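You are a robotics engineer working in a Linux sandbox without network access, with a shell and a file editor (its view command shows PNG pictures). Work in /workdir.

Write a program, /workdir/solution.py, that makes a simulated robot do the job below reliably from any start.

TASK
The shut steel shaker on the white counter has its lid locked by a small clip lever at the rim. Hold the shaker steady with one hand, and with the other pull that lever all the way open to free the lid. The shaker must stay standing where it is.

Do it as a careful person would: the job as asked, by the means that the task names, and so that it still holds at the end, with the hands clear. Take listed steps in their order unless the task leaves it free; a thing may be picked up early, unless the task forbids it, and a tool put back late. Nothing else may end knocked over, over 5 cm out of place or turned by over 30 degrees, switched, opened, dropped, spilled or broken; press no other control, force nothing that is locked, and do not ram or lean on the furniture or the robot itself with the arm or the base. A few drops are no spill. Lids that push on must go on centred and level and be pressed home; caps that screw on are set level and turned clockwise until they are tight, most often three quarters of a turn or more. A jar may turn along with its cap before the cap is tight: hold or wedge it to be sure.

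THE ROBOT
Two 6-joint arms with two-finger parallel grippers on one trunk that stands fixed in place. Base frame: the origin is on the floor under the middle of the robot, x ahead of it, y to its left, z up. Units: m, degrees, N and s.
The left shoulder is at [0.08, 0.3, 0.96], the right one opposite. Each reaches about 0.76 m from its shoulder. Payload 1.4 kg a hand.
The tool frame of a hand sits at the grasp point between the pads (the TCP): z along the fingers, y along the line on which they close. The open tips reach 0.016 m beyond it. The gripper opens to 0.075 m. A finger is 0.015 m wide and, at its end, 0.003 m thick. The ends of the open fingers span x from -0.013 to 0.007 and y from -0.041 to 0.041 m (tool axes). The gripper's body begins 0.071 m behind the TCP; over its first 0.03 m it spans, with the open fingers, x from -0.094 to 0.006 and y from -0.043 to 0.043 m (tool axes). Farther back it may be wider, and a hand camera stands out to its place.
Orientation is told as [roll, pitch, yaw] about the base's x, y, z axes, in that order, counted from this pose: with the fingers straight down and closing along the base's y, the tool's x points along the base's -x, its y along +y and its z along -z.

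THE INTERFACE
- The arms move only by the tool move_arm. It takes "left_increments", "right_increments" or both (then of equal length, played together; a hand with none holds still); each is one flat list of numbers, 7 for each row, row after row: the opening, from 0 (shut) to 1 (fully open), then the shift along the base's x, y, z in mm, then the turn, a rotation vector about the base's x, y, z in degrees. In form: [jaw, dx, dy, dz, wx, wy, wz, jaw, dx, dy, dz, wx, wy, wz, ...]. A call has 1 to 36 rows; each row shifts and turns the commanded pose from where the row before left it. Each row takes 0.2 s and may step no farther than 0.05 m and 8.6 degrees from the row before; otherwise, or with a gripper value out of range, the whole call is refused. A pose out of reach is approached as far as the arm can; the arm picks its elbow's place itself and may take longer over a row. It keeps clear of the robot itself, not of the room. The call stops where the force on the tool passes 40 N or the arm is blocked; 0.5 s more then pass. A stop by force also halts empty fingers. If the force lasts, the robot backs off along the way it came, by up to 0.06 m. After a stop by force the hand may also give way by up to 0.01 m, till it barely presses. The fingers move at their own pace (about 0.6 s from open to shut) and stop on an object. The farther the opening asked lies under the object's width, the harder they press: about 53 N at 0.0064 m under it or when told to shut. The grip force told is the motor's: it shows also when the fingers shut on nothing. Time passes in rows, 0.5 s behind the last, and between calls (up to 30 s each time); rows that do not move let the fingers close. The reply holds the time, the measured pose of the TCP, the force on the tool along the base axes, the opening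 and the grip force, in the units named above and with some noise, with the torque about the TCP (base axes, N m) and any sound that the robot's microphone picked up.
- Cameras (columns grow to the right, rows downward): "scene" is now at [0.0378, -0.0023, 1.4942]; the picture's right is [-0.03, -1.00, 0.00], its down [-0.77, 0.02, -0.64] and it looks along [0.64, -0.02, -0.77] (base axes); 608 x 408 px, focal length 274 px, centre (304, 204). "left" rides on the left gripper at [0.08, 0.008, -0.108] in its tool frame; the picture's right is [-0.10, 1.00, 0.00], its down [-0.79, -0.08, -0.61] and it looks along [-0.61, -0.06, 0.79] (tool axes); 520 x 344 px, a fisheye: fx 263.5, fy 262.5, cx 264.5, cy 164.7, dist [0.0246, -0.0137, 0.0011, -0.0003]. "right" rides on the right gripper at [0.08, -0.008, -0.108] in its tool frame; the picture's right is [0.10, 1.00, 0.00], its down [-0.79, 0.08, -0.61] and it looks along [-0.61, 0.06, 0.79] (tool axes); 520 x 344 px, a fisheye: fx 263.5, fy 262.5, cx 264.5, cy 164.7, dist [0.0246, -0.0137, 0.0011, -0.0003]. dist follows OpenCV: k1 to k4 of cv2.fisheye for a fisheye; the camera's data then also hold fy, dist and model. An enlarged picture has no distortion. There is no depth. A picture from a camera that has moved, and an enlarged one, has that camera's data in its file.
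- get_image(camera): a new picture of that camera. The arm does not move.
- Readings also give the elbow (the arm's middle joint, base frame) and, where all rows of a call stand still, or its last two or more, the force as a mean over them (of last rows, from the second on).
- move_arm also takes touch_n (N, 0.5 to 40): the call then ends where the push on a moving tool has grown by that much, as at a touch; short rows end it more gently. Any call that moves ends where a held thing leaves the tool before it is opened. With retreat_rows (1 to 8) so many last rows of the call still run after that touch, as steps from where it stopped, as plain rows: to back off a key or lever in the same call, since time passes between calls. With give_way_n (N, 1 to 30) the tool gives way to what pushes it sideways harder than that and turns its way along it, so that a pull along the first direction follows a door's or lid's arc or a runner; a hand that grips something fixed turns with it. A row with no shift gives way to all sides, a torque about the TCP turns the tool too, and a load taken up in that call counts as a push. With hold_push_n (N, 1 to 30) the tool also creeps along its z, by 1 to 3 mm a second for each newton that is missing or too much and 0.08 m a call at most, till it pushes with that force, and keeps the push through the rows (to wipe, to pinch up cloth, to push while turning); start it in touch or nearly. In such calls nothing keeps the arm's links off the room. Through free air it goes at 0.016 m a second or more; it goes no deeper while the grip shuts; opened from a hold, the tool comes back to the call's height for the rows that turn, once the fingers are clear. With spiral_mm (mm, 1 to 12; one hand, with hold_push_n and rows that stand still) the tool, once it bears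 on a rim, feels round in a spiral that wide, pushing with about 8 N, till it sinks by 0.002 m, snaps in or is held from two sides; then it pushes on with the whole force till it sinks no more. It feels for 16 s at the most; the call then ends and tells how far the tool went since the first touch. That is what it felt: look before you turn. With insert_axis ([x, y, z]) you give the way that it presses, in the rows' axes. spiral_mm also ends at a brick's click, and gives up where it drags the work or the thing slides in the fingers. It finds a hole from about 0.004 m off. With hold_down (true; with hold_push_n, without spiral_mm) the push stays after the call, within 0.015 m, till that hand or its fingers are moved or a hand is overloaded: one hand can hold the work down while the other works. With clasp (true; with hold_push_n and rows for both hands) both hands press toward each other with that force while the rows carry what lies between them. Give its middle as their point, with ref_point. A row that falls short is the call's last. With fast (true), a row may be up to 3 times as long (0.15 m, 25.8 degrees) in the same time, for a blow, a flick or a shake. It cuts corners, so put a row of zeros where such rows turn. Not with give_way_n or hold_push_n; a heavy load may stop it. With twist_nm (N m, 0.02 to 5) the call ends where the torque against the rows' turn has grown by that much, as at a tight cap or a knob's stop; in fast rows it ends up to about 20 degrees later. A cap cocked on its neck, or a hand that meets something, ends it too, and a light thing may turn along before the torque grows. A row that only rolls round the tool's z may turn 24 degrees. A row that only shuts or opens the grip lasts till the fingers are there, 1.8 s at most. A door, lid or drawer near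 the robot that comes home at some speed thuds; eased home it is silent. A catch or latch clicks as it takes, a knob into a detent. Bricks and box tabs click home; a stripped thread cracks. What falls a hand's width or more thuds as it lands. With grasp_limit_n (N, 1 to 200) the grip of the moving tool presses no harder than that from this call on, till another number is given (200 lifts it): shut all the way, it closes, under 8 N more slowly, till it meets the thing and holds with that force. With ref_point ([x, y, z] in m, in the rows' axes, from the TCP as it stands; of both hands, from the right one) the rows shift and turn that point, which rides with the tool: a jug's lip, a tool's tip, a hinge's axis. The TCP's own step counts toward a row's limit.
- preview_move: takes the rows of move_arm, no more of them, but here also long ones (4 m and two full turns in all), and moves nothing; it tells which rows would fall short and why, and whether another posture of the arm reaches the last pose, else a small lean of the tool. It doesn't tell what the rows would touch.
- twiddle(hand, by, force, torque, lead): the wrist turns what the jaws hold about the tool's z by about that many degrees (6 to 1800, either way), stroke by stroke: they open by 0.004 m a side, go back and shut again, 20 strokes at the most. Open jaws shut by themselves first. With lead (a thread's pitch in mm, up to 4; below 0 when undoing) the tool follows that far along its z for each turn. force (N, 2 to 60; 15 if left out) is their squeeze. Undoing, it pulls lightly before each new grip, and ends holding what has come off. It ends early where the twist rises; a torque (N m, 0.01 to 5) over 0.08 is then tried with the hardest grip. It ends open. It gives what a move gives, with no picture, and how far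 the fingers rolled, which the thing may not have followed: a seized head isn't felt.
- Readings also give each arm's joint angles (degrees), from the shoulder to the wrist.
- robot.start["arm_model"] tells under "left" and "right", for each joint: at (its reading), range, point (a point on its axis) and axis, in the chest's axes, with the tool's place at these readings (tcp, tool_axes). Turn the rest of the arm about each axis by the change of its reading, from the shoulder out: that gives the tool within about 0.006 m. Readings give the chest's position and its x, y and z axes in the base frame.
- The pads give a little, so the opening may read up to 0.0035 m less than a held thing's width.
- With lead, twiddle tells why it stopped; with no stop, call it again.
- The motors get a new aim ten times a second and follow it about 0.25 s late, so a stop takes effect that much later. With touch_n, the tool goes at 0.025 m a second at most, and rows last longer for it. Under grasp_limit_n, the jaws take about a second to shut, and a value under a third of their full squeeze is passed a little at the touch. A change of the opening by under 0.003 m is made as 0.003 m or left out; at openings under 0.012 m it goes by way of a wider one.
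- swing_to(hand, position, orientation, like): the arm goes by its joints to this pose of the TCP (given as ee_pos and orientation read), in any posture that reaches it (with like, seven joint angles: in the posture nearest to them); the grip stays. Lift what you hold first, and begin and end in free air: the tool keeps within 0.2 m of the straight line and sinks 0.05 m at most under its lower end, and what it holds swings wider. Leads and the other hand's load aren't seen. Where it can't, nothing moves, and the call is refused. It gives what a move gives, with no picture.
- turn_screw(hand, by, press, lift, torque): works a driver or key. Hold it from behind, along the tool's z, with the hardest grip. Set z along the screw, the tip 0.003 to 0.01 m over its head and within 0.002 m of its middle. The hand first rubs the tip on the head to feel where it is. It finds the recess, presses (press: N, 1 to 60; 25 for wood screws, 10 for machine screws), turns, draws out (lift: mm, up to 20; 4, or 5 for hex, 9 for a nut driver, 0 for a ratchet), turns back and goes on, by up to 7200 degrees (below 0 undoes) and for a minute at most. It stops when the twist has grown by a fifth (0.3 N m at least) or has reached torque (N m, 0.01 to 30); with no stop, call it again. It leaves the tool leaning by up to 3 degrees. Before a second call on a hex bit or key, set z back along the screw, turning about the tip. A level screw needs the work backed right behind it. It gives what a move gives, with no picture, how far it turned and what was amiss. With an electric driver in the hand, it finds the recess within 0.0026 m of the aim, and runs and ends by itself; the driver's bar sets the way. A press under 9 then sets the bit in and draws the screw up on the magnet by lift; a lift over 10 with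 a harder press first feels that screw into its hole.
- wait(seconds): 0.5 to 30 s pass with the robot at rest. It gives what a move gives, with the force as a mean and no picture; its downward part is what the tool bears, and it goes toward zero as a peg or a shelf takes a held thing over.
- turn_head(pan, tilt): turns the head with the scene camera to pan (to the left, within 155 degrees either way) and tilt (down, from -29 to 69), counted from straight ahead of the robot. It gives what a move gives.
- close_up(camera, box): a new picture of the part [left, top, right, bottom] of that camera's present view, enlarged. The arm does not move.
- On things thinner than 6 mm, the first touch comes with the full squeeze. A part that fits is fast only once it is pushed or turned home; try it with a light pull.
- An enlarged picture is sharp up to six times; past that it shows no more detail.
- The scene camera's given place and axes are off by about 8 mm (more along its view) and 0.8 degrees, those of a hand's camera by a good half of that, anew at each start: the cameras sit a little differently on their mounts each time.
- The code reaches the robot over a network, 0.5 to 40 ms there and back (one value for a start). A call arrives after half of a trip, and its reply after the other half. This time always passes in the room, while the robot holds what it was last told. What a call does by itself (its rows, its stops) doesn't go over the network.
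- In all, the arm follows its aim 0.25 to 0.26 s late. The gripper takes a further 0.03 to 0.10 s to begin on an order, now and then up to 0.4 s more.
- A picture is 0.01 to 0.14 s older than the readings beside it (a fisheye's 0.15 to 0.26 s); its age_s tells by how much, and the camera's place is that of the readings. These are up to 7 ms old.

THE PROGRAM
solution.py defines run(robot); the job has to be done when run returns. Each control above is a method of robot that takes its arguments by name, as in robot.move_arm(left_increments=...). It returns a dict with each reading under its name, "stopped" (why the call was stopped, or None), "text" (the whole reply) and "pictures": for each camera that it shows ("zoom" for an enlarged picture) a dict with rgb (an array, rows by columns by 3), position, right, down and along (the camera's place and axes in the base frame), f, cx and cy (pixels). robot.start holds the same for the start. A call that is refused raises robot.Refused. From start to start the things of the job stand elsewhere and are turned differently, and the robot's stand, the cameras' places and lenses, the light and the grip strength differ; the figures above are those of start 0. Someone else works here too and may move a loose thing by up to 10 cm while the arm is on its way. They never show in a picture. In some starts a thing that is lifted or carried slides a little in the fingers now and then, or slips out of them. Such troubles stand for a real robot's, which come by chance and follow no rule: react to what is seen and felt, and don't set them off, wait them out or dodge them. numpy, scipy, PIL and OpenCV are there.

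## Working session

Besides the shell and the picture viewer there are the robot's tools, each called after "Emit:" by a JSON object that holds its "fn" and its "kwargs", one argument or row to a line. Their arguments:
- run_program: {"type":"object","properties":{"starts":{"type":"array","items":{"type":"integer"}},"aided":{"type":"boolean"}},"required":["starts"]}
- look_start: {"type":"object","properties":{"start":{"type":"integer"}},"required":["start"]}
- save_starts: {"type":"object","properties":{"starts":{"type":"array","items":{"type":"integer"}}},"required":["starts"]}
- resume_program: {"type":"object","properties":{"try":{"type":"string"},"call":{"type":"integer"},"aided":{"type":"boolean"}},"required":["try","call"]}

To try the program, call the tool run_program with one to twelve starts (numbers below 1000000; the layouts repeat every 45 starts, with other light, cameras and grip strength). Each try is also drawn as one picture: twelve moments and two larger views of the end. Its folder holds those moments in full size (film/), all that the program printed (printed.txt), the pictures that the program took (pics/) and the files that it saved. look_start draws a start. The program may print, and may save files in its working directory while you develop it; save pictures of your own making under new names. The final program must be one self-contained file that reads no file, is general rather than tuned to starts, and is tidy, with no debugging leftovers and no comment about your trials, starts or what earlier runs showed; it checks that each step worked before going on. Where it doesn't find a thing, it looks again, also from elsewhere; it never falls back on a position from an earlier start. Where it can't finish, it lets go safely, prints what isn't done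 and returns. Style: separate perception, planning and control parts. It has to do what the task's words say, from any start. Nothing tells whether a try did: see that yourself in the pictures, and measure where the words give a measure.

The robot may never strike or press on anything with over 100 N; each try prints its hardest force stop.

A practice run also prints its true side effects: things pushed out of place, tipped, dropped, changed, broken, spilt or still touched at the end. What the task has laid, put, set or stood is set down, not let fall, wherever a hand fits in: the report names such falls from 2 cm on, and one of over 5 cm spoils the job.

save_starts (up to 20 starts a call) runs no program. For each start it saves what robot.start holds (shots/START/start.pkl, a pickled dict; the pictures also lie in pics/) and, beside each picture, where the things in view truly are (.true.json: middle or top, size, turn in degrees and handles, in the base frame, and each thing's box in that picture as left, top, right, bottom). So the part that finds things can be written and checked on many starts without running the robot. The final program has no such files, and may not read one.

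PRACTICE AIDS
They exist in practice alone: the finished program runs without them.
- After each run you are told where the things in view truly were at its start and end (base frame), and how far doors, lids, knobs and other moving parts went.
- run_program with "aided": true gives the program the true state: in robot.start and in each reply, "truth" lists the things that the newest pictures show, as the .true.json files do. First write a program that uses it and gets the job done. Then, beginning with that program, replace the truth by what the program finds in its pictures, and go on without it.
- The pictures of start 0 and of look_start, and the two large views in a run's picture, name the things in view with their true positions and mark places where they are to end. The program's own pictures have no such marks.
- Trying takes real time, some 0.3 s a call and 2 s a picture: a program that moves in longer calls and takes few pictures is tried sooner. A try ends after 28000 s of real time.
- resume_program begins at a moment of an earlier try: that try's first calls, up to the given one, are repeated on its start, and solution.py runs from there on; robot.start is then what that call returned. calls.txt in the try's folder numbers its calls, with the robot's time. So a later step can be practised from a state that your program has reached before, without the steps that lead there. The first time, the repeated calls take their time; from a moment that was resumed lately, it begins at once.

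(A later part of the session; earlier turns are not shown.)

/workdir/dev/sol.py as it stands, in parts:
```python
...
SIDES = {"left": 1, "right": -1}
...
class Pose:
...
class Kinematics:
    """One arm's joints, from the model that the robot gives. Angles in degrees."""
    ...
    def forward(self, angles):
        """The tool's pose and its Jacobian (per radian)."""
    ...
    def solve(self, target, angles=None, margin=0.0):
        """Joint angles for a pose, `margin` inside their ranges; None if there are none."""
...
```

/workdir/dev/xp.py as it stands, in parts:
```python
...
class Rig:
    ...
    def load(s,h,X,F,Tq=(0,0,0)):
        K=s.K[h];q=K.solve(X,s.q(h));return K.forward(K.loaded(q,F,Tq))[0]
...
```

Emit:
{"fn": "run_program", "kwargs": {
  "starts": [0],
  "aided": true
}}

```text
start 0: the program ran to its end; ended at 65 s after 53 calls; force stops 0; side effects: shaker hand clip is still touched; picture: runs/010_start0/film.png
truly, at the start (base frame, m): front steel shaker middle [0.564, -0.084, 0.982], turned -172.0 degrees; front steel shaker clip middle [0.522, -0.039, 1.05], turned to 0.0 degrees (shut 0.0, open 50.0); front steel shaker lid middle [0.563, -0.078, 1.058], turned to -0.0 degrees (shut 0.0, open 105.0)
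truly, at the end (base frame, m): front steel shaker middle [0.558, -0.077, 0.983], turned -171.0 degrees; front steel shaker clip middle [0.517, -0.034, 1.052], turned to -0.0 degrees (shut 0.0, open 50.0); front steel shaker lid middle [0.558, -0.072, 1.059], turned to -0.0 degrees (shut 0.0, open 105.0)
truly, parts that move: front steel shaker clip turns from 0 (shut) to 50 (open) degrees: 0 at the start, 0 to 0.4 on the way, -0 at the end; front steel shaker lid turns from 0 (shut) to 105 (open) degrees: -0 at the start, -0 to -0 on the way, -0 at the end
0003] [ 0.1417 -1.3343  0.618 ]
  TRUTH  [([0.564, -0.084, 0.982], -172.0, 0), ('clip', 0.0), (' lid', -0.0)]
look r 0.243 moved [-1.6 -2.4 -3.2] [-0.5  1.2  0.9] hand in shaker [  0.4   1.3 185. ]
look l 0.309 moved [ 0.7  1.1 -0.1] [0. 0. 0.] hand in shaker [152.3   3.2 200.4]
near l left [-1.7  1.5 -3. ]
near    t=44.1 l err_tool=[ 0.6  0.3 -1.5] F=[0.6, 0.9, 1.9] M=[-0.02, 0.02, -0.04] o=0.038 g=0.1 
     ['stops so far: 3']
look l 0.274 moved [-1.2 -0.2  1.3] [-0.1  0.   0.2] hand in shaker [ 86.6  -1.5 179.6]
at l left [-2.5  1.7 -2.6]
at      t=48.4 l err_tool=[1.6 0.9 0.3] F=[1.1, 0.0, 1.9] M=[0.06, -0.01, -0.02] o=0.038 g=0.0 
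     ['stops so far: 3']
look l 0.284 moved [-0.4  0.1  0.4] [-0.1 -0.1 -0.1] hand in shaker [ 68.   -0.9 171.8]
grip    t=52.5 l err_tool=[ 5.8 -0.3  1.2] F=[2.7, -2.1, 1.0] M=[0.01, -0.05, -0.07] o=0.0195 g=16.2 
     ['stops so far: 3']
  TRUTH  [([0.564, -0.084, 0.982], -172.0, 0), ('clip', 0.0), (' lid', -0.0)]
pull3   t=54.9 l err_tool=[-18.6   0.7   0.6] F=[1.8, -1.3, 1.0] M=[-0.07, -0.05, -0.14] o=0.0158 g=16.1 
     ['stops so far: 3']
  TRUTH  [([0.564, -0.084, 0.982], -171.0, 0), ('clip', 0.2), (' lid', -0.0)]
pull5   t=56.6 l err_tool=[-33.7   2.6   1.5] F=[4.5, -3.7, 4.1] M=[0.05, 0.0, -0.01] o=0.0158 g=15.9 
     ['stops so far: 3']
  TRUTH  [([0.564, -0.083, 0.982], -171.0, 0), ('clip', 0.4), (' lid', -0.0)]
pull7   t=58.4 l err_tool=[-48.9   3.7   3.2] F=[3.8, -2.1, 4.2] M=[-0.12, -0.1, -0.05] o=0.0158 g=15.7 
     ['stops so far: 3']
  TRUTH  [([0.563, -0.083, 0.982], -171.0, 0), ('clip', 0.4), (' lid', -0.0)]
pull9   t=60.2 l err_tool=[-63.5   4.3   4.4] F=[3.5, -2.8, 5.2] M=[-0.19, -0.12, -0.04] o=0.0158 g=15.7 
     ['stops so far: 3']
  TRUTH  [([0.563, -0.083, 0.983], -171.0, 1), ('clip', 0.4), (' lid', -0.0)]
pull11  t=62.4 l err_tool=[-76.6   4.7   4. ] F=[2.7, -3.4, 6.8] M=[-0.13, -0.12, -0.06] o=0.0158 g=16.5 
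     ['stops so far: 3']
  TRUTH  [([0.562, -0.081, 0.983], -171.0, 2), ('clip', 0.4), (' lid', -0.0)]
pull13  t=64.7 l err_tool=[-98.3   5.5   7.6] F=[3.0, -1.5, 2.5] M=[-0.08, -0.07, -0.11] o=0.0158 g=16.4 stopped in row 6 (left hand): the arm was blocked; the commanded pose is now the measured one
     ['stops so far: 4', 'stopped in row 6 (left hand): the arm was blocked; the commanded pose is now the measured one']
  TRUTH  [([0.558, -0.077, 0.983], -171.0, 1), ('clip', -0.0), (' lid', -0.0)]
look l 0.296 moved [-4.   6.5  0.9] [1.4 1.3 0.8] hand in shaker [7.180e+01 1.000e-01 1.611e+02]
```

```bash
cd /workdir; d=$(ls -d runs/* | tail -1); head -24 $d/printed.txt; cat > dev/kp.py <<'E'
import pickle,sys
from sol import *
st,L=pickle.load(open(sys.argv[1]+'/log.pkl','rb'))
for h in SIDES:
    K=Kinematics(st,h);D=[];T=[]
    for tag,cmd,r in L:
        q=np.array(r[h+'_joint angles'])[K.driven];qc=K.solve(Pose(*cmd[h]),q)
        if qc is None: continue
        X,J=K.forward(q);tau=-J.T@np.r_[r[h+'_contact_force'],r[h+'_moment']];D.append(np.radians(qc-q));T.append(tau)
        if tag and tag[:2]=={'left':'pu','right':'pr'}[h]: print(h,tag,(qc-q).round(1),tau.round(2),((X.p-r[h+'_ee_pos'])*1e3).round(1))
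    D=np.array(D);T=np.array(T);print(h,((D*T).sum(0)/(D*D).sum(0)).round(1))
E
cd dev; python3 kp.py ../$d
```

```text
cam left [-0.0027  0.001   0.0066]
cam right [-0.0022  0.0026  0.0026]
view    t=7.8 r err_tool=[7.1 0.4 1.5] F=[-1.7, -2.2, 1.2] M=[-0.04, 0.09, -0.02] o=0.0749 g=0.0 
look r 0.261 moved [ 1.9  2.8 -4.9] [ 0.2  1.7 -0.8] hand in shaker [ 18.  105.4 219.8]
view    t=12.6 l err_tool=[ 7.5 -1.1  0.8] F=[-5.6, 5.1, -4.2] M=[0.02, 0.0, -0.04] o=0.038 g=0.1 
look l 0.289 moved [ 6.2 -3.4 -2.2] [ 2.9 -2.9 -1.5] hand in shaker [153.1   2.7 199. ]
near r left [-0.6 -0.5 -1.3]
near    t=17.7 r err_tool=[-0.   0.7  2.4] F=[0.0, 0.5, 0.6] M=[-0.02, 0.02, 0.0] o=0.0185 g=0.0 
look r 0.241 moved [-0.3 -0.9  2.4] [ 0.5 -0.6  1.9] hand in shaker [  2.2   7.1 193.1]
touch   t=20.6 r err_tool=[-2.8  0.6  5.1] F=[5.6, 1.9, 2.2] M=[-0.05, 0.03, -0.03] o=0.0185 g=0.2 
press4  t=22.6 r err_tool=[-39.9  -2.6   1.4] F=[-1.1, 0.3, 2.9] M=[0.06, -0.16, -0.01] o=0.0185 g=0.6 
[ 0.0046  0.0031 -0.0011] [ 0.3834 -1.4004 -0.12  ]
press8  t=24.5 r err_tool=[-75.9  -6.7   1.3] F=[2.4, 1.7, 8.8] M=[0.04, -0.09, -0.04] o=0.0185 g=0.2 
[ 0.0048  0.0024 -0.003 ] [ 0.1667 -1.3108 -0.0913]
press12 t=26.9 r err_tool=[-122.5  -12.5   11.6] F=[0.0, -0.2, 0.3] M=[0.08, -0.09, -0.02] o=0.0185 g=0.1 stopped in row 7 (right hand): the arm was blocked (hand on something outside); the commanded pose is now the measured one
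     ['stops so far: 1', 'stopped in row 7 (right hand): the arm was blocked (hand on something outside); the commanded pose is now the measured one']
[0.0097 0.0057 0.006 ] [ 1.2607 -3.6162  0.1031]
press16 t=32.4 r err_tool=[-154.6  -16.4   11.1] F=[-1.3, -0.4, -0.2] M=[0.05, -0.1, -0.01] o=0.0185 g=0.0 stopped in row 22 (right hand): the arm was blocked (hand on something outside); the commanded pose is now the measured one
     ['stops so far: 2', 'stopped in row 22 (right hand): the arm was blocked (hand on something outside); the commanded pose is now the measured one']
[0.0058 0.0043 0.0044] [ 0.1818 -1.8017  0.3703]
press20 t=38.6 r err_tool=[-183.   -23.4   21.5] F=[-4.9, -1.5, -0.7] M=[0.03, -0.12, 0.05] o=0.0185 g=0.5 stopped in row 26 (right hand): the arm was blocked (hand on something outside); the commanded pose is now the measured one
     ['stops so far: 3', 'stopped in row 26 (right hand): the arm was blocked (hand on something outside); the commanded pose is now the measured one']
[ 0.006   0.0032 -0.0003] [ 0.1417 -1.3343  0.618 ]
  TRUTH  [([0.564, -0.084, 0.982], -172.0, 0), ('clip', 0.0), (' lid', -0.0)]
left pull3 [-0.1  0.5 -0.1  3.5  0.3  0.2] [-0.14  0.4   0.85  0.6   0.12  0.07] [-0.5  0.3 -0.9]
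left pull5 [-0.1  1.  -0.2  6.6  0.6  0.2] [-0.22  1.62  2.67  1.61  0.03  0.08] [ 0.2  0.3 -0.7]
left pull7 [-0.2  1.5 -0.1  9.4  0.8  0.2] [ 0.24  2.    2.67  1.6  -0.03  0.07] [ 0.1 -0.2 -0.1]
left pull9 [-0.4  1.9  0.4 11.2  1.   0.2] [-0.17  2.58  3.2   1.87  0.11  0.  ] [-0.  -0.  -0.7]
left pull11 [-0.5  2.4  0.9 12.5  1.2  0.2] [-0.72  3.42  3.82  2.1   0.28  0.01] [-0.3 -0.4 -0.2]
left pull13 [-0.6  3.3  1.1 15.8  1.7  0.1] [0.19 1.1  1.71 1.07 0.01 0.09] [-0.4 -0.1 -0.9]
left [ 7.6 32.3 22.5  6.6  1.9  4.1]
right press4 [-0.2  1.1  0.3  7.   0.1 -0. ] [-0.38  1.81  1.34  0.6   0.19  0.  ] [-0.  -0.1 -0.6]
right press8 [-0.1  2.6  1.4 11.5  0.5  0. ] [-0.29  4.41  4.4   2.2   0.15  0.01] [-0.  -0.4  0.1]
right press12 [-0.2  4.2  2.6 18.5  1.2 -0.2] [ 0.12  0.28  0.24  0.16 -0.02 -0.01] [-0.1 -0.2  0.6]
right press16 [-0.2  5.3  5.7 19.   1.8  0.4] [-0.08  0.17 -0.15 -0.12  0.05 -0.01] [-0.1 -0.1  0. ]
right press20 [-0.   6.6  6.4 23.7  2.7  0.5] [-0.38  0.36 -0.86 -0.73  0.26 -0.01] [-0.1  0.2 -0.3]
right [12.1 10.5  0.5  0.6  3.5 -1.4]
```

```bash
cd /workdir; ls; ls dev; cat dev/a_geom.py dev/d_plan.py; cat solution.py
```

```text
dev
pics
runs
shots
solution.py
start0
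tab.py
F0.pkl
F1.pkl
F2.pkl
F3.pkl
__pycache__
a_geom.py
b_percept.py
build.sh
c_percept2.py
ctl.py
d_plan.py
fit0.py
fit_tips.py
fitm.py
kin.py
kp.py
layouts.pkl
mont.py
optb.py
optm.py
reach.py
sol.py
t_hand.py
t_tips.py
t_wide.py
tips.py
vis.py
xp.py
"""Open the clip lever of a steel shaker while the other hand holds the shaker steady."""
from dataclasses import dataclass
from functools import cached_property
from itertools import product

import cv2
import numpy as np
from scipy.spatial.transform import Rotation

# ---------------------------------------------------------------------------
# Geometry (metres and degrees)
# ---------------------------------------------------------------------------

EX, EY, EZ = np.eye(3)
FINGERS_DOWN = np.diag([-1.0, 1.0, -1.0])
SIDES = {"left": 1, "right": -1}


def norm(v):
    return float(np.linalg.norm(v))


def unit(v):
    return v / (np.linalg.norm(v, axis=-1, keepdims=True) + 1e-12)


def rot(vector):
    """Matrix of a rotation vector in degrees."""
    return cv2.Rodrigues(np.radians(vector, dtype=float))[0]


def rot_vector(matrix):
    return Rotation.from_matrix(matrix).as_rotvec(degrees=True)


def orthonormal(columns):
    return Rotation.from_matrix(np.array(columns, float).T).as_matrix()


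def bearing(v):
    return float(np.degrees(np.arctan2(v[1], v[0])))


def wrap(angle):
    return (angle + 180.0) % 360.0 - 180.0


@dataclass(frozen=True)
class Pose:
    R: np.ndarray
    p: np.ndarray

    def __matmul__(self, other):
        return Pose(self.R @ other.R, self.apply(other.p))

    def apply(self, points):
        return np.asarray(points) @ self.R.T + self.p

    def inverse(self):
        return Pose(self.R.T, -self.R.T @ self.p)

    def shifted(self, shift):
        return Pose(self.R, self.p + shift)

    def turned(self, vector, about):
        turn = rot(vector)
        return Pose(turn @ self.R, about + turn @ (self.p - about))

    def backed(self, distance):
        """The pose drawn back along its own z."""
        return self.shifted(-distance * self.R[:, 2])

    def step_to(self, other):
        return other.p - self.p, rot_vector(other.R @ self.R.T)


IDENTITY = Pose(np.eye(3), np.zeros(3))


def hand_pose(position, heading, dip, roll=0.0):
    """Fingers pointing towards `heading`, `dip` below the horizontal."""
    axes = rot(heading * EZ) @ rot((dip - 90.0) * EY) @ FINGERS_DOWN @ rot(roll * EZ)
    return Pose(axes, np.asarray(position, float))


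# ---------------------------------------------------------------------------
# The shaker's shape. Its frame: origin under its middle, z up, x to the lever.
# ---------------------------------------------------------------------------

COUNTER_HEIGHT = 0.90
WALL_RADIUS = 0.0507
RIM_RADIUS, RIM_BOTTOM, RIM_TOP = 0.0523, 0.1548, 0.1619
FOOT_RADIUS, FOOT_HEIGHT = 0.052, 0.0017
LID_TOP = 0.172
UPPER_MIDDLE = 0.14 * EZ
LEVER_PIVOT = np.array([0.0548, 0.0, 0.1245])
LEVER_WIDTH = 0.015
LEVER_TRAVEL = 50.0
LID_TAB_BEARING = -38.0
HINGE_BEARING = LID_TAB_BEARING + 180.0

BODY, LEVER, FITTING = range(3)
SOLID_DISCS = (  # radius, bottom, top: what hides edges behind it
    (WALL_RADIUS - 0.0004, 0.0, RIM_BOTTOM),
    (RIM_RADIUS - 0.0004, RIM_BOTTOM + 0.0002, RIM_TOP - 0.0002),
    (0.040, RIM_BOTTOM, 0.165),
    (0.029, RIM_BOTTOM, 0.170),
)
BOXES = (  # part, bearing, lowest corner, highest corner
    (LEVER, 0.0, (0.0544, -0.0074, 0.1262), (0.0572, 0.0074, 0.1641)),
    (LEVER, 0.0, (0.0503, -0.0074, 0.1641), (0.0730, 0.0074, 0.1679)),
    (FITTING, 0.0, (0.0495, 0.0093, 0.1194), (0.0586, 0.0113, 0.1289)),
    (FITTING, 0.0, (0.0495, -0.0113, 0.1194), (0.0586, -0.0093, 0.1289)),
    (FITTING, LID_TAB_BEARING, (0.0505, -0.0115, 0.1573), (0.0705, 0.0115, 0.1608)),
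    (FITTING, HINGE_BEARING, (0.0506, -0.0135, 0.0690), (0.0647, 0.0135, 0.1524)),
    (FITTING, HINGE_BEARING, (0.0547, 0.0110, 0.1524), (0.0647, 0.0135, 0.1636)),
    (FITTING, HINGE_BEARING, (0.0547, -0.0135, 0.1524), (0.0647, -0.0110, 0.1636)),
)


def lever_motion(angle):
    """Carries points of the shut lever to where they lie at this opening."""
    return IDENTITY.turned(angle * EY, LEVER_PIVOT)


def standing(position, heading):
    return Pose(rot(heading * EZ), np.asarray(position, float))


# ---------------------------------------------------------------------------
# Planning
# ---------------------------------------------------------------------------

JOINT_STIFFNESS = np.array([80.0, 80.0, 80.0, 10.0, 10.0, 10.0])  # N m per radian


class Kinematics:
    """One arm's joints, from the model that the robot gives. Angles in degrees."""

    def __init__(self, start, side):
        model = start["arm_model"][side]
        chest = Pose(orthonormal(start["chest axes"]), np.array(start["chest position"]))
        self.driven = np.linalg.norm(model["axis"], axis=1) > 0.5
        self.rest = np.array(model["at"])[self.driven]
        self.low, self.high = np.array(model["range"])[self.driven].T
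        self.points = chest.apply(model["point"])[self.driven]
        self.axes = unit(np.array(model["axis"])[self.driven]) @ chest.R.T
        self.tool = chest @ Pose(orthonormal(model["tool_axes"]), np.array(model["tcp"]))

    def forward(self, angles):
        """The tool's pose and its Jacobian (per radian)."""
        motion, points, axes = IDENTITY, [], []
        for point, axis, change in zip(self.points, self.axes, angles - self.rest):
            points.append(motion.apply(point))
            axes.append(motion.R @ axis)
            motion = motion @ IDENTITY.turned(change * axis, point)
        tool = motion @ self.tool
        return tool, np.c_[np.cross(axes, tool.p - points), axes].T

    def solve(self, target, angles=None, margin=0.0):
        """Joint angles for a pose, `margin` inside their ranges; None if there are none."""
        angles = self.rest if angles is None else angles
        weights = np.repeat([1.0, 0.25], 3)
        for _ in range(40):
            angles = np.clip(angles, self.low + margin, self.high - margin)
            tool, jacobian = self.forward(angles)
            shift, turn = tool.step_to(target)
            error, jacobian = weights * np.r_[shift, np.radians(turn)], weights[:, None] * jacobian
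            if norm(error) < 1e-4:
                return angles
            step = jacobian.T @ np.linalg.solve(jacobian @ jacobian.T + 1e-4 * np.eye(6), error)
            angles = angles + np.degrees(step) / max(1.0, np.abs(step).max() / 0.4)
        return None

    def loaded(self, angles, force, torque=(0.0, 0.0, 0.0)):
        """What the soft joints must be told so that, at `angles`, the tool exerts this load."""
        effort = self.forward(angles)[1].T @ np.r_[force, torque]
        return angles + np.degrees(effort / JOINT_STIFFNESS)


import sys,os; sys.path.insert(0,'/workdir/dev')
from xp import *
def run(robot):
    b=Rig(robot); S=truepose(robot.start['truth']); b.ready()
    H,P='right','left'; beta=80
    G=hand_pose(LID_TOP*EZ,beta+180,25); G=G.shifted(-G.R@[.005,0,.013])
    b.go('view',{H:S@G.backed(.10)},hold=1); SH=b.look(H,S,True)
    T=hand_pose([.066,0,.167],180,25); T=T.backed(.006)
    b.go('view',{P:S@T.backed(.08)},hold=1,jaw={P:.5}); SP=b.look(P,S,True)
    b.settle('near',H,SH@G.shifted(.012*EZ),jaw={H:.25}); SH=b.look(H,SH)
    b.go('touch',{H:SH@G},step=.004,hold=2)
    for f in (4,8,12,16,20):
        b.go('press%d'%f,{H:b.load(H,SH@G,-f*EZ)},step=.008,turn=2,hold=2); print(*[x.round(4) for x in (SH@G).step_to(b.pose(H))])
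    b.truth(); b.look(H,SH)
    SP=b.look(P,SP)
    b.settle('near',P,SP@T.backed(.02)); SP=b.look(P,SP)
    b.settle('at',P,SP@T,step=.008); SP=b.look(P,SP)
    b.go('grip',{P:b.cmd[P]},hold=4,jaw={P:0},grasp_limit_n=20); b.truth()
    X=b.pose(P)
    for f in (3,5,7,9,11,13):
        b.go('pull%d'%f,{P:b.load(P,X,f*SP.R@unit(np.array([1,0,-.6])))},step=.005,turn=2,hold=2); b.truth()
    b.look(P,SP,parts=(0,2))
```

```bash
cd /workdir; cat dev/b_percept.py dev/c_percept2.py; cat dev/xp.py; cat dev/build.sh
```

```text
# ---------------------------------------------------------------------------
# Perception: the shaker's outline is matched to the edges in a picture
# ---------------------------------------------------------------------------

@dataclass(frozen=True)
class Edges:
    """Points on edges, with the edges' directions, weights and parts."""
    points: np.ndarray
    tangents: np.ndarray
    weights: np.ndarray
    parts: np.ndarray

    @staticmethod
    def join(pieces):
        return Edges(*(np.concatenate(field) for field in
                       zip(*((e.points, e.tangents, e.weights, e.parts) for e in pieces))))

    @staticmethod
    def line(start, end, spacing, weight=1.0, part=BODY):
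        span = np.subtract(end, start)
        n = max(1, round(norm(span) / spacing))
        return Edges(start + np.outer((np.arange(n) + 0.5) / n, span),
                     np.tile(unit(span), (n, 1)), np.full(n, weight), np.full(n, part))

    @staticmethod
    def circle(radius, height, spacing, weight):
        n = int(2 * np.pi * radius / spacing)
        angles = np.arange(n) * 2 * np.pi / n
        outward = np.c_[np.cos(angles), np.sin(angles), np.zeros(n)]
        return Edges(radius * outward + height * EZ, np.cross(EZ, outward),
                     np.full(n, weight), np.full(n, BODY))

    def where(self, keep):
        return Edges(self.points[keep], self.tangents[keep], self.weights[keep], self.parts[keep])

    def weighted(self, factors):
        return Edges(self.points, self.tangents, self.weights * factors, self.parts)

    def placed(self, pose):
        return Edges(pose.apply(self.points), self.tangents @ pose.R.T, self.weights, self.parts)


def box_edges(part, corners, eye):
    """The edges of a box that face the eye; silhouettes weigh more than creases."""
    facing = np.array([eye < corners[0], eye > corners[1]], int)
    pieces = []
    for k, a, b in product(range(3), (0, 1), (0, 1)):
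        i, j = (k + 1) % 3, (k + 2) % 3
        faces = facing[a, i] + facing[b, j]
        if faces:
            ends = corners.copy()
            ends[:, i], ends[:, j] = corners[a, i], corners[b, j]
            pieces.append(Edges.line(*ends, 0.003, 1.0 / faces, part))
    return Edges.join(pieces)


def unhidden(starts, rays, boxes):
    """Which rays leave the shaker without passing through it."""
    free = np.ones(len(starts), bool)
    a = (rays[:, :2] ** 2).sum(1)
    b = (starts[:, :2] * rays[:, :2]).sum(1)
    for radius, bottom, top in SOLID_DISCS:
        root = np.sqrt(np.maximum(b * b - a * ((starts[:, :2] ** 2).sum(1) - radius ** 2), 0))
        caps = (np.array([[bottom], [top]]) - starts[:, 2]) / (rays[:, 2] + 1e-12)
        enter = np.maximum(np.maximum((-root - b) / a, caps.min(0)), 0)
        free &= np.minimum((root - b) / a, caps.max(0)) <= enter
    for _, pose, corners in boxes:
        inner = corners + np.array([[1e-4], [-1e-4]])
        sides = (inner[:, None] - pose.inverse().apply(starts)) / (rays @ pose.R + 1e-12)
        free &= sides.max(0).min(1) <= np.maximum(sides.min(0).max(1), 0)
    return free


def outline(eye, lever=0.0, parts=(BODY, LEVER, FITTING)):
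    """The shaker's edges that show from `eye`, all in the shaker's frame."""
    pieces = [Edges.circle(FOOT_RADIUS, FOOT_HEIGHT, 0.005, 1.5),
              Edges.circle(RIM_RADIUS, RIM_TOP, 0.004, 1.3),
              Edges.circle(RIM_RADIUS, RIM_BOTTOM, 0.005, 0.5)]
    graze = np.degrees(np.arccos(min(1.0, WALL_RADIUS / norm(eye[:2]))))
    for side in (-1, 1):
        foot = rot((bearing(eye) + side * graze) * EZ) @ (WALL_RADIUS * EX)
        pieces.append(Edges.line(foot + 0.006 * EZ, foot + RIM_BOTTOM * EZ, 0.004, 1.5))
    boxes = [(part, lever_motion(lever) if part == LEVER else standing(np.zeros(3), turn),
              np.array(corners)) for part, turn, *corners in BOXES if part in parts]
    pieces += [box_edges(part, corners, pose.inverse().apply(eye)).placed(pose)
               for part, pose, corners in boxes]
    edges = Edges.join(pieces)
    rays = unit(eye - edges.points)
    edges = edges.weighted(np.linalg.norm(np.cross(edges.tangents, rays), axis=1))
    return edges.where(unhidden(edges.points + 0.0004 * rays, rays, boxes))


class View:
    """A picture with its camera, and its edge strength for each edge direction."""
    DIRECTIONS = 12

    def __init__(self, picture, eye_shift=0.0):
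        self.picture = picture
        self.eye = np.asarray(picture["position"], float) + eye_shift
        self.axes = orthonormal([picture[name] for name in ("right", "down", "along")])
        self.focal = np.array([picture["f"], picture.get("fy", picture["f"])])
        self.centre = np.array([picture["cx"], picture["cy"]]) - 0.5
        self.size = np.array(picture["rgb"].shape[1::-1])

    def project(self, points):
        local = (points - self.eye) @ self.axes
        if self.picture.get("model") == "fisheye":
            off_axis = np.linalg.norm(local[..., :2], axis=-1, keepdims=True) + 1e-12
            angle = np.arctan2(off_axis, local[..., 2:])
            scale = angle * np.polyval([*self.picture["dist"][::-1], 1.0], angle ** 2) / off_axis
        else:
            scale = 1.0 / np.maximum(local[..., 2:], 1e-3)
        return self.centre + self.focal * local[..., :2] * scale

    def ray(self, pixel):
        """The direction in which a pixel of an undistorted picture looks."""
        return unit(self.axes @ np.append((pixel - self.centre) / self.focal, 1.0))

    def inside(self, pixels):
        return ((pixels >= 1) & (pixels < self.size - 2)).all(-1)

    def trace(self, points, tangents):
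        """Pixels, normals and direction indices of edge points."""
        pixels = self.project(points)
        along = unit(self.project(points + 1e-4 * tangents) - pixels)
        normals = along[..., ::-1] * (-1, 1)
        turns = np.arctan2(normals[..., 1], normals[..., 0]) / np.pi
        return pixels, normals, np.round(turns * self.DIRECTIONS).astype(int) % self.DIRECTIONS

    @cached_property
    def log_image(self):
        return cv2.GaussianBlur(np.log(self.picture["rgb"].astype(np.float32) + 25), (0, 0), 0.8)

    @cached_property
    def strength(self):
        y, x = np.mgrid[-6:7, -6:7]
        slopes = []
        for angle in np.arange(self.DIRECTIONS) * np.pi / self.DIRECTIONS:
            across = x * np.cos(angle) + y * np.sin(angle)
            along = y * np.cos(angle) - x * np.sin(angle)
            kernel = across * np.exp(-0.5 * ((across / 0.8) ** 2 + (along / 2.2) ** 2))
            slope = cv2.filter2D(self.log_image, -1, kernel / (kernel * across).sum())
            slopes.append(np.sqrt((slope ** 2).mean(2)))
        slopes = np.array(slopes)
        grain = max(0.008, 3 * float(np.median(slopes[:, ::4, ::4])))
        clutter = np.array([cv2.GaussianBlur(slope, (0, 0), 4) for slope in slopes])
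        edge = np.maximum(slopes - np.roll(slopes, self.DIRECTIONS // 2, axis=0), 0)
        return edge / (edge + grain + clutter)

    def contrast(self, blur):
        """Edge strength above that of the surroundings, spread over `blur` pixels."""
        return np.array([cv2.GaussianBlur(layer, (0, 0), blur) - cv2.GaussianBlur(layer, (0, 0), 8)
                         for layer in self.strength])

    @cached_property
    def fine(self):
        return self.contrast(0.5)

    @cached_property
    def broad(self):
        return self.contrast(2.0)

    def sample(self, layers, pixels, directions):
        inside = self.inside(pixels)
        pixels = pixels * inside[..., None]
        whole = pixels.astype(int)
        (i, j), (u, v) = np.moveaxis(whole, -1, 0), np.moveaxis(pixels - whole, -1, 0)
        upper = layers[directions, j, i] * (1 - u) + layers[directions, j, i + 1] * u
        lower = layers[directions, j + 1, i] * (1 - u) + layers[directions, j + 1, i + 1] * u
        return inside * (upper * (1 - v) + lower * v)

    def support(self, edges, layers):
        """The mean contrast under those edges that fall within the picture."""
        pixels, _, directions = self.trace(edges.points, edges.tangents)
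        shown = max(edges.weights @ self.inside(pixels), 0.5 * edges.weights.sum(), 1e-9)
        return float(edges.weights @ self.sample(layers, pixels, directions) / shown)


def best_shift(layers, pixels, layer_of, weights, reach, stride=1):
    """The shift of all pixels, up to `reach`, with the greatest weighted sum of the layers."""
    padded = np.pad(layers[:, ::stride, ::stride], ((0, 0),) + ((2 * (reach // stride),) * 2,) * 2)
    r = reach // stride
    total = np.zeros((2 * r + 1, 2 * r + 1), np.float32)
    for (x, y), k, weight in zip(np.round(pixels / stride).astype(int) + r, layer_of, weights):
        if 0 <= x < padded.shape[2] - 2 * r and 0 <= y < padded.shape[1] - 2 * r:
            total += np.float32(weight) * padded[k, y:y + 2 * r + 1, x:x + 2 * r + 1]
    row, column = np.unravel_index(total.argmax(), total.shape)
    return total[row, column] / np.abs(weights).sum(), stride * np.array([column - r, row - r])


class Matcher:
    """Fits the shaker's pose to one view."""

    def __init__(self, view, lever=0.0, parts=(BODY, LEVER, FITTING)):
        self.view, self.lever, self.parts = view, lever, parts

    def edges(self, pose):
        return outline(pose.inverse().apply(self.view.eye), self.lever, self.parts)

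    def score(self, pose):
        return self.view.support(self.edges(pose).placed(pose), self.view.fine)

    def refine(self, pose, widths=((6, 5, 4, 3), (3, 2, 2, 1.5), (1.5, 1, 1, 1))):
        """Draws the outline onto the nearest edges, looking ever less far for them."""
        view = self.view
        damping = np.diag(np.repeat([0.01, 0.1], 3) ** -2.0)
        for stage in widths:
            shape = self.edges(pose)
            for width in stage:
                edges, middle = shape.placed(pose), pose.apply(UPPER_MIDDLE)
                pixels, normals, directions = view.trace(edges.points, edges.tangents)
                offsets = np.linspace(-2.5, 2.5, 21)
                probes = pixels[:, None] + normals[:, None] * width * offsets[:, None]
                pull = view.sample(view.strength, probes, directions[:, None]) ** 2
                pull *= np.exp(-0.5 * offsets ** 2)
                mass = pull.sum(1) + 1e-9
                weights = edges.weights * mass / (mass + 0.3)
                moved = view.project(edges.points + 1e-4 * np.eye(3)[:, None]) - pixels
                slope = (moved * normals).sum(-1).T / (1e-4 * width)
                jacobian = np.c_[slope, np.cross(edges.points - middle, slope)]
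                step = 1.4 * np.linalg.solve(jacobian.T @ (jacobian * weights[:, None]) + damping,
                                             jacobian.T @ (weights * (pull @ offsets) / mass))
                pose = pose.turned(np.degrees(step[3:]), middle).shifted(step[:3])
        return pose

    def varied(self, pose, about, scale, roll=0.0, yaw=0.0, nod=0.0):
        """The pose changed so that the point `about` keeps its place in the picture."""
        sight = about - self.view.eye
        turn = roll * unit(sight) + yaw * pose.R[:, 2] + nod * unit(np.cross(sight, EZ))
        return pose.turned(turn, about).shifted((scale - 1) * sight)

    def slide(self, pose, reach):
        """Swings the pose round the eye to where its outline is best supported."""
        view, edges = self.view, self.edges(pose).placed(pose)
        pixels, _, directions = view.trace(edges.points, edges.tangents)
        score, shift = best_shift(view.broad, pixels, directions, edges.weights, reach, 2)
        middle = view.project(pose.apply(UPPER_MIDDLE))
        swing = np.cross(view.ray(middle), view.ray(middle + shift))
        return score, pose.turned(np.degrees(swing), view.eye)

    def search(self, guess, reach, scales, rolls, hops):
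        """The best fit round a guess: a sweep, then hops out of false optima."""
        middle = guess.apply(UPPER_MIDDLE)
        seeds = sorted((self.slide(self.varied(guess, middle, scale, roll), reach)
                        for scale in scales for roll in rolls), key=lambda seed: -seed[0])
        best = max((self.refine(pose) for _, pose in seeds[:5]), key=self.score)
        random = np.random.default_rng(0)
        for _ in range(hops):
            points = best.apply(self.edges(best).points)
            points = points[self.view.inside(self.view.project(points))]
            if not len(points):
                break
            trials = [self.varied(best, random.choice(points), random.normal(1, 0.04),
                                  *random.normal(0, (1.5, 3.5, 3.5))) for _ in range(3)]
            _, seed = max((self.slide(trial, 16) for trial in trials), key=lambda seed: seed[0])
            best = max(best, self.refine(seed), key=self.score)
        return best


def likely_places(view, count=3):
    """Places on the counter where a wide picture may show the shaker, best first."""
    grid = np.mgrid[0.25:0.95:0.005, -0.55:0.55:0.005].reshape(2, -1).T
    places = np.c_[grid, np.full(len(grid), COUNTER_HEIGHT)]
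    shape = outline(np.array([0.55, 0.0, view.eye[2] - COUNTER_HEIGHT]), parts=(BODY,))
    shape = shape.where(slice(None, None, 2))
    layers, scores = view.contrast(1.0), []
    for batch in np.array_split(places, 16):
        facing = unit((view.eye - batch) * (1, 1, 0))
        frames = np.stack([facing, np.cross(EZ, facing), np.tile(EZ, (len(batch), 1))], axis=1)
        pixels, _, directions = view.trace(batch[:, None] + shape.points @ frames,
                                           shape.tangents @ frames)
        scores.append(view.sample(layers, pixels, directions) @ shape.weights)
    scores, found = np.concatenate(scores), []
    for _ in range(count):
        found.append(places[scores.argmax()])
        scores[np.linalg.norm(places - found[-1], axis=1) < 0.06] = -np.inf
    return found


def lever_angle(view, pose):
    """How far the lever stands open, and how well the picture supports that."""
    eye, scores = pose.inverse().apply(view.eye), {}
    for angle in np.arange(-3.0, LEVER_TRAVEL + 6, 0.5):
        edges = outline(eye, angle)
        scores[angle] = view.support(edges.where(edges.parts == LEVER).placed(pose), view.fine)
    return max(scores.items(), key=lambda item: item[1])


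def fit_anew(view, place):
    """The pose of a shaker that stands near `place`, turned any way, and the fit's score."""
    pose = Matcher(view, parts=(BODY,)).search(standing(place, 0.0), 70, (0.95, 1, 1.05), (0,), 2)
    matcher = Matcher(view, parts=(BODY, FITTING))
    turns = [pose @ standing(np.zeros(3), turn) for turn in range(0, 360, 3)]
    scores = np.array([view.support(matcher.edges(turn).placed(turn), view.broad) for turn in turns])
    peaks = np.flatnonzero((scores >= np.roll(scores, 1)) & (scores >= np.roll(scores, -1)))
    pose = max((matcher.refine(turns[k]) for k in peaks[np.argsort(-scores[peaks])][:4]),
               key=matcher.score)
    return pose, matcher.score(pose)


FINGER_CORNER = np.array([0.0055, 0.0393, 0.0152])  # tool frame, jaws fully open
FINGER_OUTLINE = np.array([
    (-0.0160, 0.0375, 0.0028), (-0.0024, 0.0375, 0.0150), (0.0047, 0.0375, 0.0150),
    FINGER_CORNER, (0.0056, 0.0401, 0.0150), (0.0085, 0.0434, -0.0160)])


def camera_error(view, hand):
    """Where a hand's camera truly sits less where it is told to, in the tool frame.

    The dark, open fingertips serve as marks. None if they do not show clearly.
    """
    grey = view.log_image.mean(2)
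    slopes = np.array([cv2.Sobel(grey, cv2.CV_32F, 1, 0), cv2.Sobel(grey, cv2.CV_32F, 0, 1)]) / 8
    slopes /= np.linalg.norm(slopes, axis=0) + 0.03
    corners, rays = [], []
    for side in (-1, 1):
        path = FINGER_OUTLINE * (1, side, 1)
        edges = Edges.join([Edges.line(a, b, 0.0005) for a, b in zip(path, path[1:])]).placed(hand)
        pixels, normals, _ = view.trace(edges.points, edges.tangents)
        normals *= np.sign(((pixels - pixels.mean(0)) * normals).sum())
        score, shift = best_shift(slopes, np.repeat(pixels, 2, axis=0), (0, 1) * len(pixels),
                                  normals.ravel(), round(0.13 * view.focal[0]))
        if score < 0.3:
            return None
        corners.append(hand.apply(FINGER_CORNER * (1, side, 1)))
        rays.append(view.ray(view.project(corners[-1]) + shift))
    across = [np.eye(3) - np.outer(ray, ray) for ray in rays]
    eye = np.linalg.solve(sum(across), sum(a @ corner for a, corner in zip(across, corners)))
    misfit = max(norm(a @ (corner - eye)) for a, corner in zip(across, corners))
    return hand.R.T @ (eye - view.eye) if misfit < 0.0015 and norm(eye - view.eye) < 0.025 else None


import pickle,json
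from sol import *
class Rig:
    def __init__(s,robot):
        s.robot=robot;s.r=robot.start;s.cmd={h:s.pose(h) for h in SIDES};s.jaw={h:min(1,s.r[h+'_opening']/.075) for h in SIDES};s.err={h:np.zeros(3) for h in SIDES};s.log=[];s.tr=None;s.K={h:Kinematics(robot.start,h) for h in SIDES} if 'arm_model' in robot.start else None
    def pose(s,h): return Pose(Rotation.from_euler('xyz',s.r[h+'_orientation'],degrees=True).as_matrix()@FINGERS_DOWN,np.array(s.r[h+'_ee_pos']))
    def show(s,tag,hs):
        for h in hs:
            e,w=s.cmd[h].step_to(s.pose(h));R=s.pose(h).R
            print(f"{tag:7s} t={s.r['clock']} {h[0]} err_tool={(R.T@e*1e3).round(1)} F={s.r[h+'_contact_force']} M={s.r[h+'_moment']} o={s.r[h+'_opening']} g={s.r[h+'_grasp_force']}",s.r['stopped'] or '')
        ex=[l for l in s.r['text'].split('\n') if not l.startswith(('left_','right_','clock','chest','head','left joints','right joints'))]
        if ex: print('    ',ex)
    def path(s,tag,P,jaw={},hold=0,**kw):
        a={}
        for h,ps in P.items():
            s.jaw[h]=j=jaw.get(h,s.jaw[h]);rows=[]
            for p in ps+[ps[-1]]*hold:
                d,w=s.cmd[h].step_to(p);rows+=[j,*(d*1e3),*w];s.cmd[h]=p
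            a[h+'_increments']=[float(x) for x in rows]
        s.r=s.robot.move_arm(**a,**kw)
        s.log.append((tag,{h:(s.cmd[h].R,s.cmd[h].p) for h in SIDES},s.r));pickle.dump((s.robot.start,s.log),open('log.pkl','wb'))
        if tag: s.show(tag,P)
        if s.r['stopped']:
            for h in P: s.cmd[h]=s.pose(h)
    def go(s,tag,T,step=.03,turn=6,**kw):
        n=max(1,*[int(np.ceil(max(norm(s.cmd[h].step_to(p)[0])/step,norm(s.cmd[h].step_to(p)[1])/turn))) for h,p in T.items()])
        s.path(tag,{h:[s.cmd[h].turned(s.cmd[h].step_to(p)[1]*k/n,s.cmd[h].p).shifted(s.cmd[h].step_to(p)[0]*k/n) for k in range(1,n+1)] for h,p in T.items()},**kw)
    def settle(s,tag,h,T,n=2,**kw):
        s.go(None,{h:T},hold=1,**kw)
        for i in range(n):
            d,w=s.pose(h).step_to(T)
            if norm(d)<.001: break
            s.go(None,{h:s.cmd[h].shifted(d)},hold=1)
        print(tag,h[0],'left',(s.pose(h).step_to(T)[0]*1e3).round(1));s.show(tag,[h])
    def q(s,h): return np.array(s.r[h+'_joint angles'])[s.K[h].driven]
    def load(s,h,X,F,Tq=(0,0,0)):
        K=s.K[h];q=K.solve(X,s.q(h));return K.forward(K.loaded(q,F,Tq))[0]
    def view(s,cam,c,half):
        r=s.robot.get_image(camera=cam);v=View(r['pictures'][cam]);u=v.project(c);k=half*v.focal[0]/norm(c-v.eye)
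        box=[int(x) for x in np.r_[np.maximum(u-k,0),np.minimum(u+k,v.size)]]
        r=s.robot.close_up(camera=cam,box=box);s.tr=r.get('truth')
        return View(r['pictures']['zoom'],s.pose(cam).R@s.err[cam] if cam in SIDES else 0.)
    def calib(s,h):
        v=View(s.robot.close_up(camera=h,box=[140,80,390,220])['pictures']['zoom']);s.err[h]=camera_error(v,s.pose(h));print('cam',h,s.err[h].round(4))
    def look(s,h,guess,wide=False,lever=0.,parts=(0,1,2)):
        v=s.view(h,guess.apply([0,0,.125]),.095);m=Matcher(v,lever,parts)
        P=m.search(guess,130,(.88,.92,.96,1,1.04,1.08,1.12),(-6,-3,0,3,6),10) if wide else m.search(guess,50,(.96,1,1.04),(0,),6)
        print('look',h[0],'%.3f'%m.score(P),'moved',((P.apply(UPPER_MIDDLE)-guess.apply(UPPER_MIDDLE))*1e3).round(1),guess.step_to(P)[1].round(1),'hand in shaker',((P.inverse()@s.pose(h)).p*1e3).round(1))
        s.v=v;return P
    def truth(s,tag=''):
        t=s.robot.get_image(camera='scene')['truth']
        print('  TRUTH',tag,[(x['centre'],x['yaw'],x['tilt']) if 'yaw' in x else (x['name'][-4:],x['now']) for x in t])
    def ready(s):
        s.go(None,{h:Pose(s.cmd[h].R,np.array([.28,k*.34,1.04])) for h,k in SIDES.items()})
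        s.go(None,{h:hand_pose([.36,k*.34,1.14],k*10,60) for h,k in SIDES.items()},hold=1)
        for h in SIDES: s.calib(h)
        s.go(None,{h:hand_pose([.36,k*.3,1.16],-k*20,35) for h,k in SIDES.items()})
def truepose(t):
    c=[x for x in t if x['name'].endswith('clip')][0];ax=c['axis'];th=np.degrees(np.arctan2(-ax[0],ax[1]))%360
    C=np.array(c['pivot'])-0.0544*(rot(th*EZ)@EX);C[2]=0.9
    return standing(C,th)
cd /workdir/dev; cat a_geom.py b_percept.py $(ls c_*.py d_*.py e_*.py 2>/dev/null) > sol.py
```

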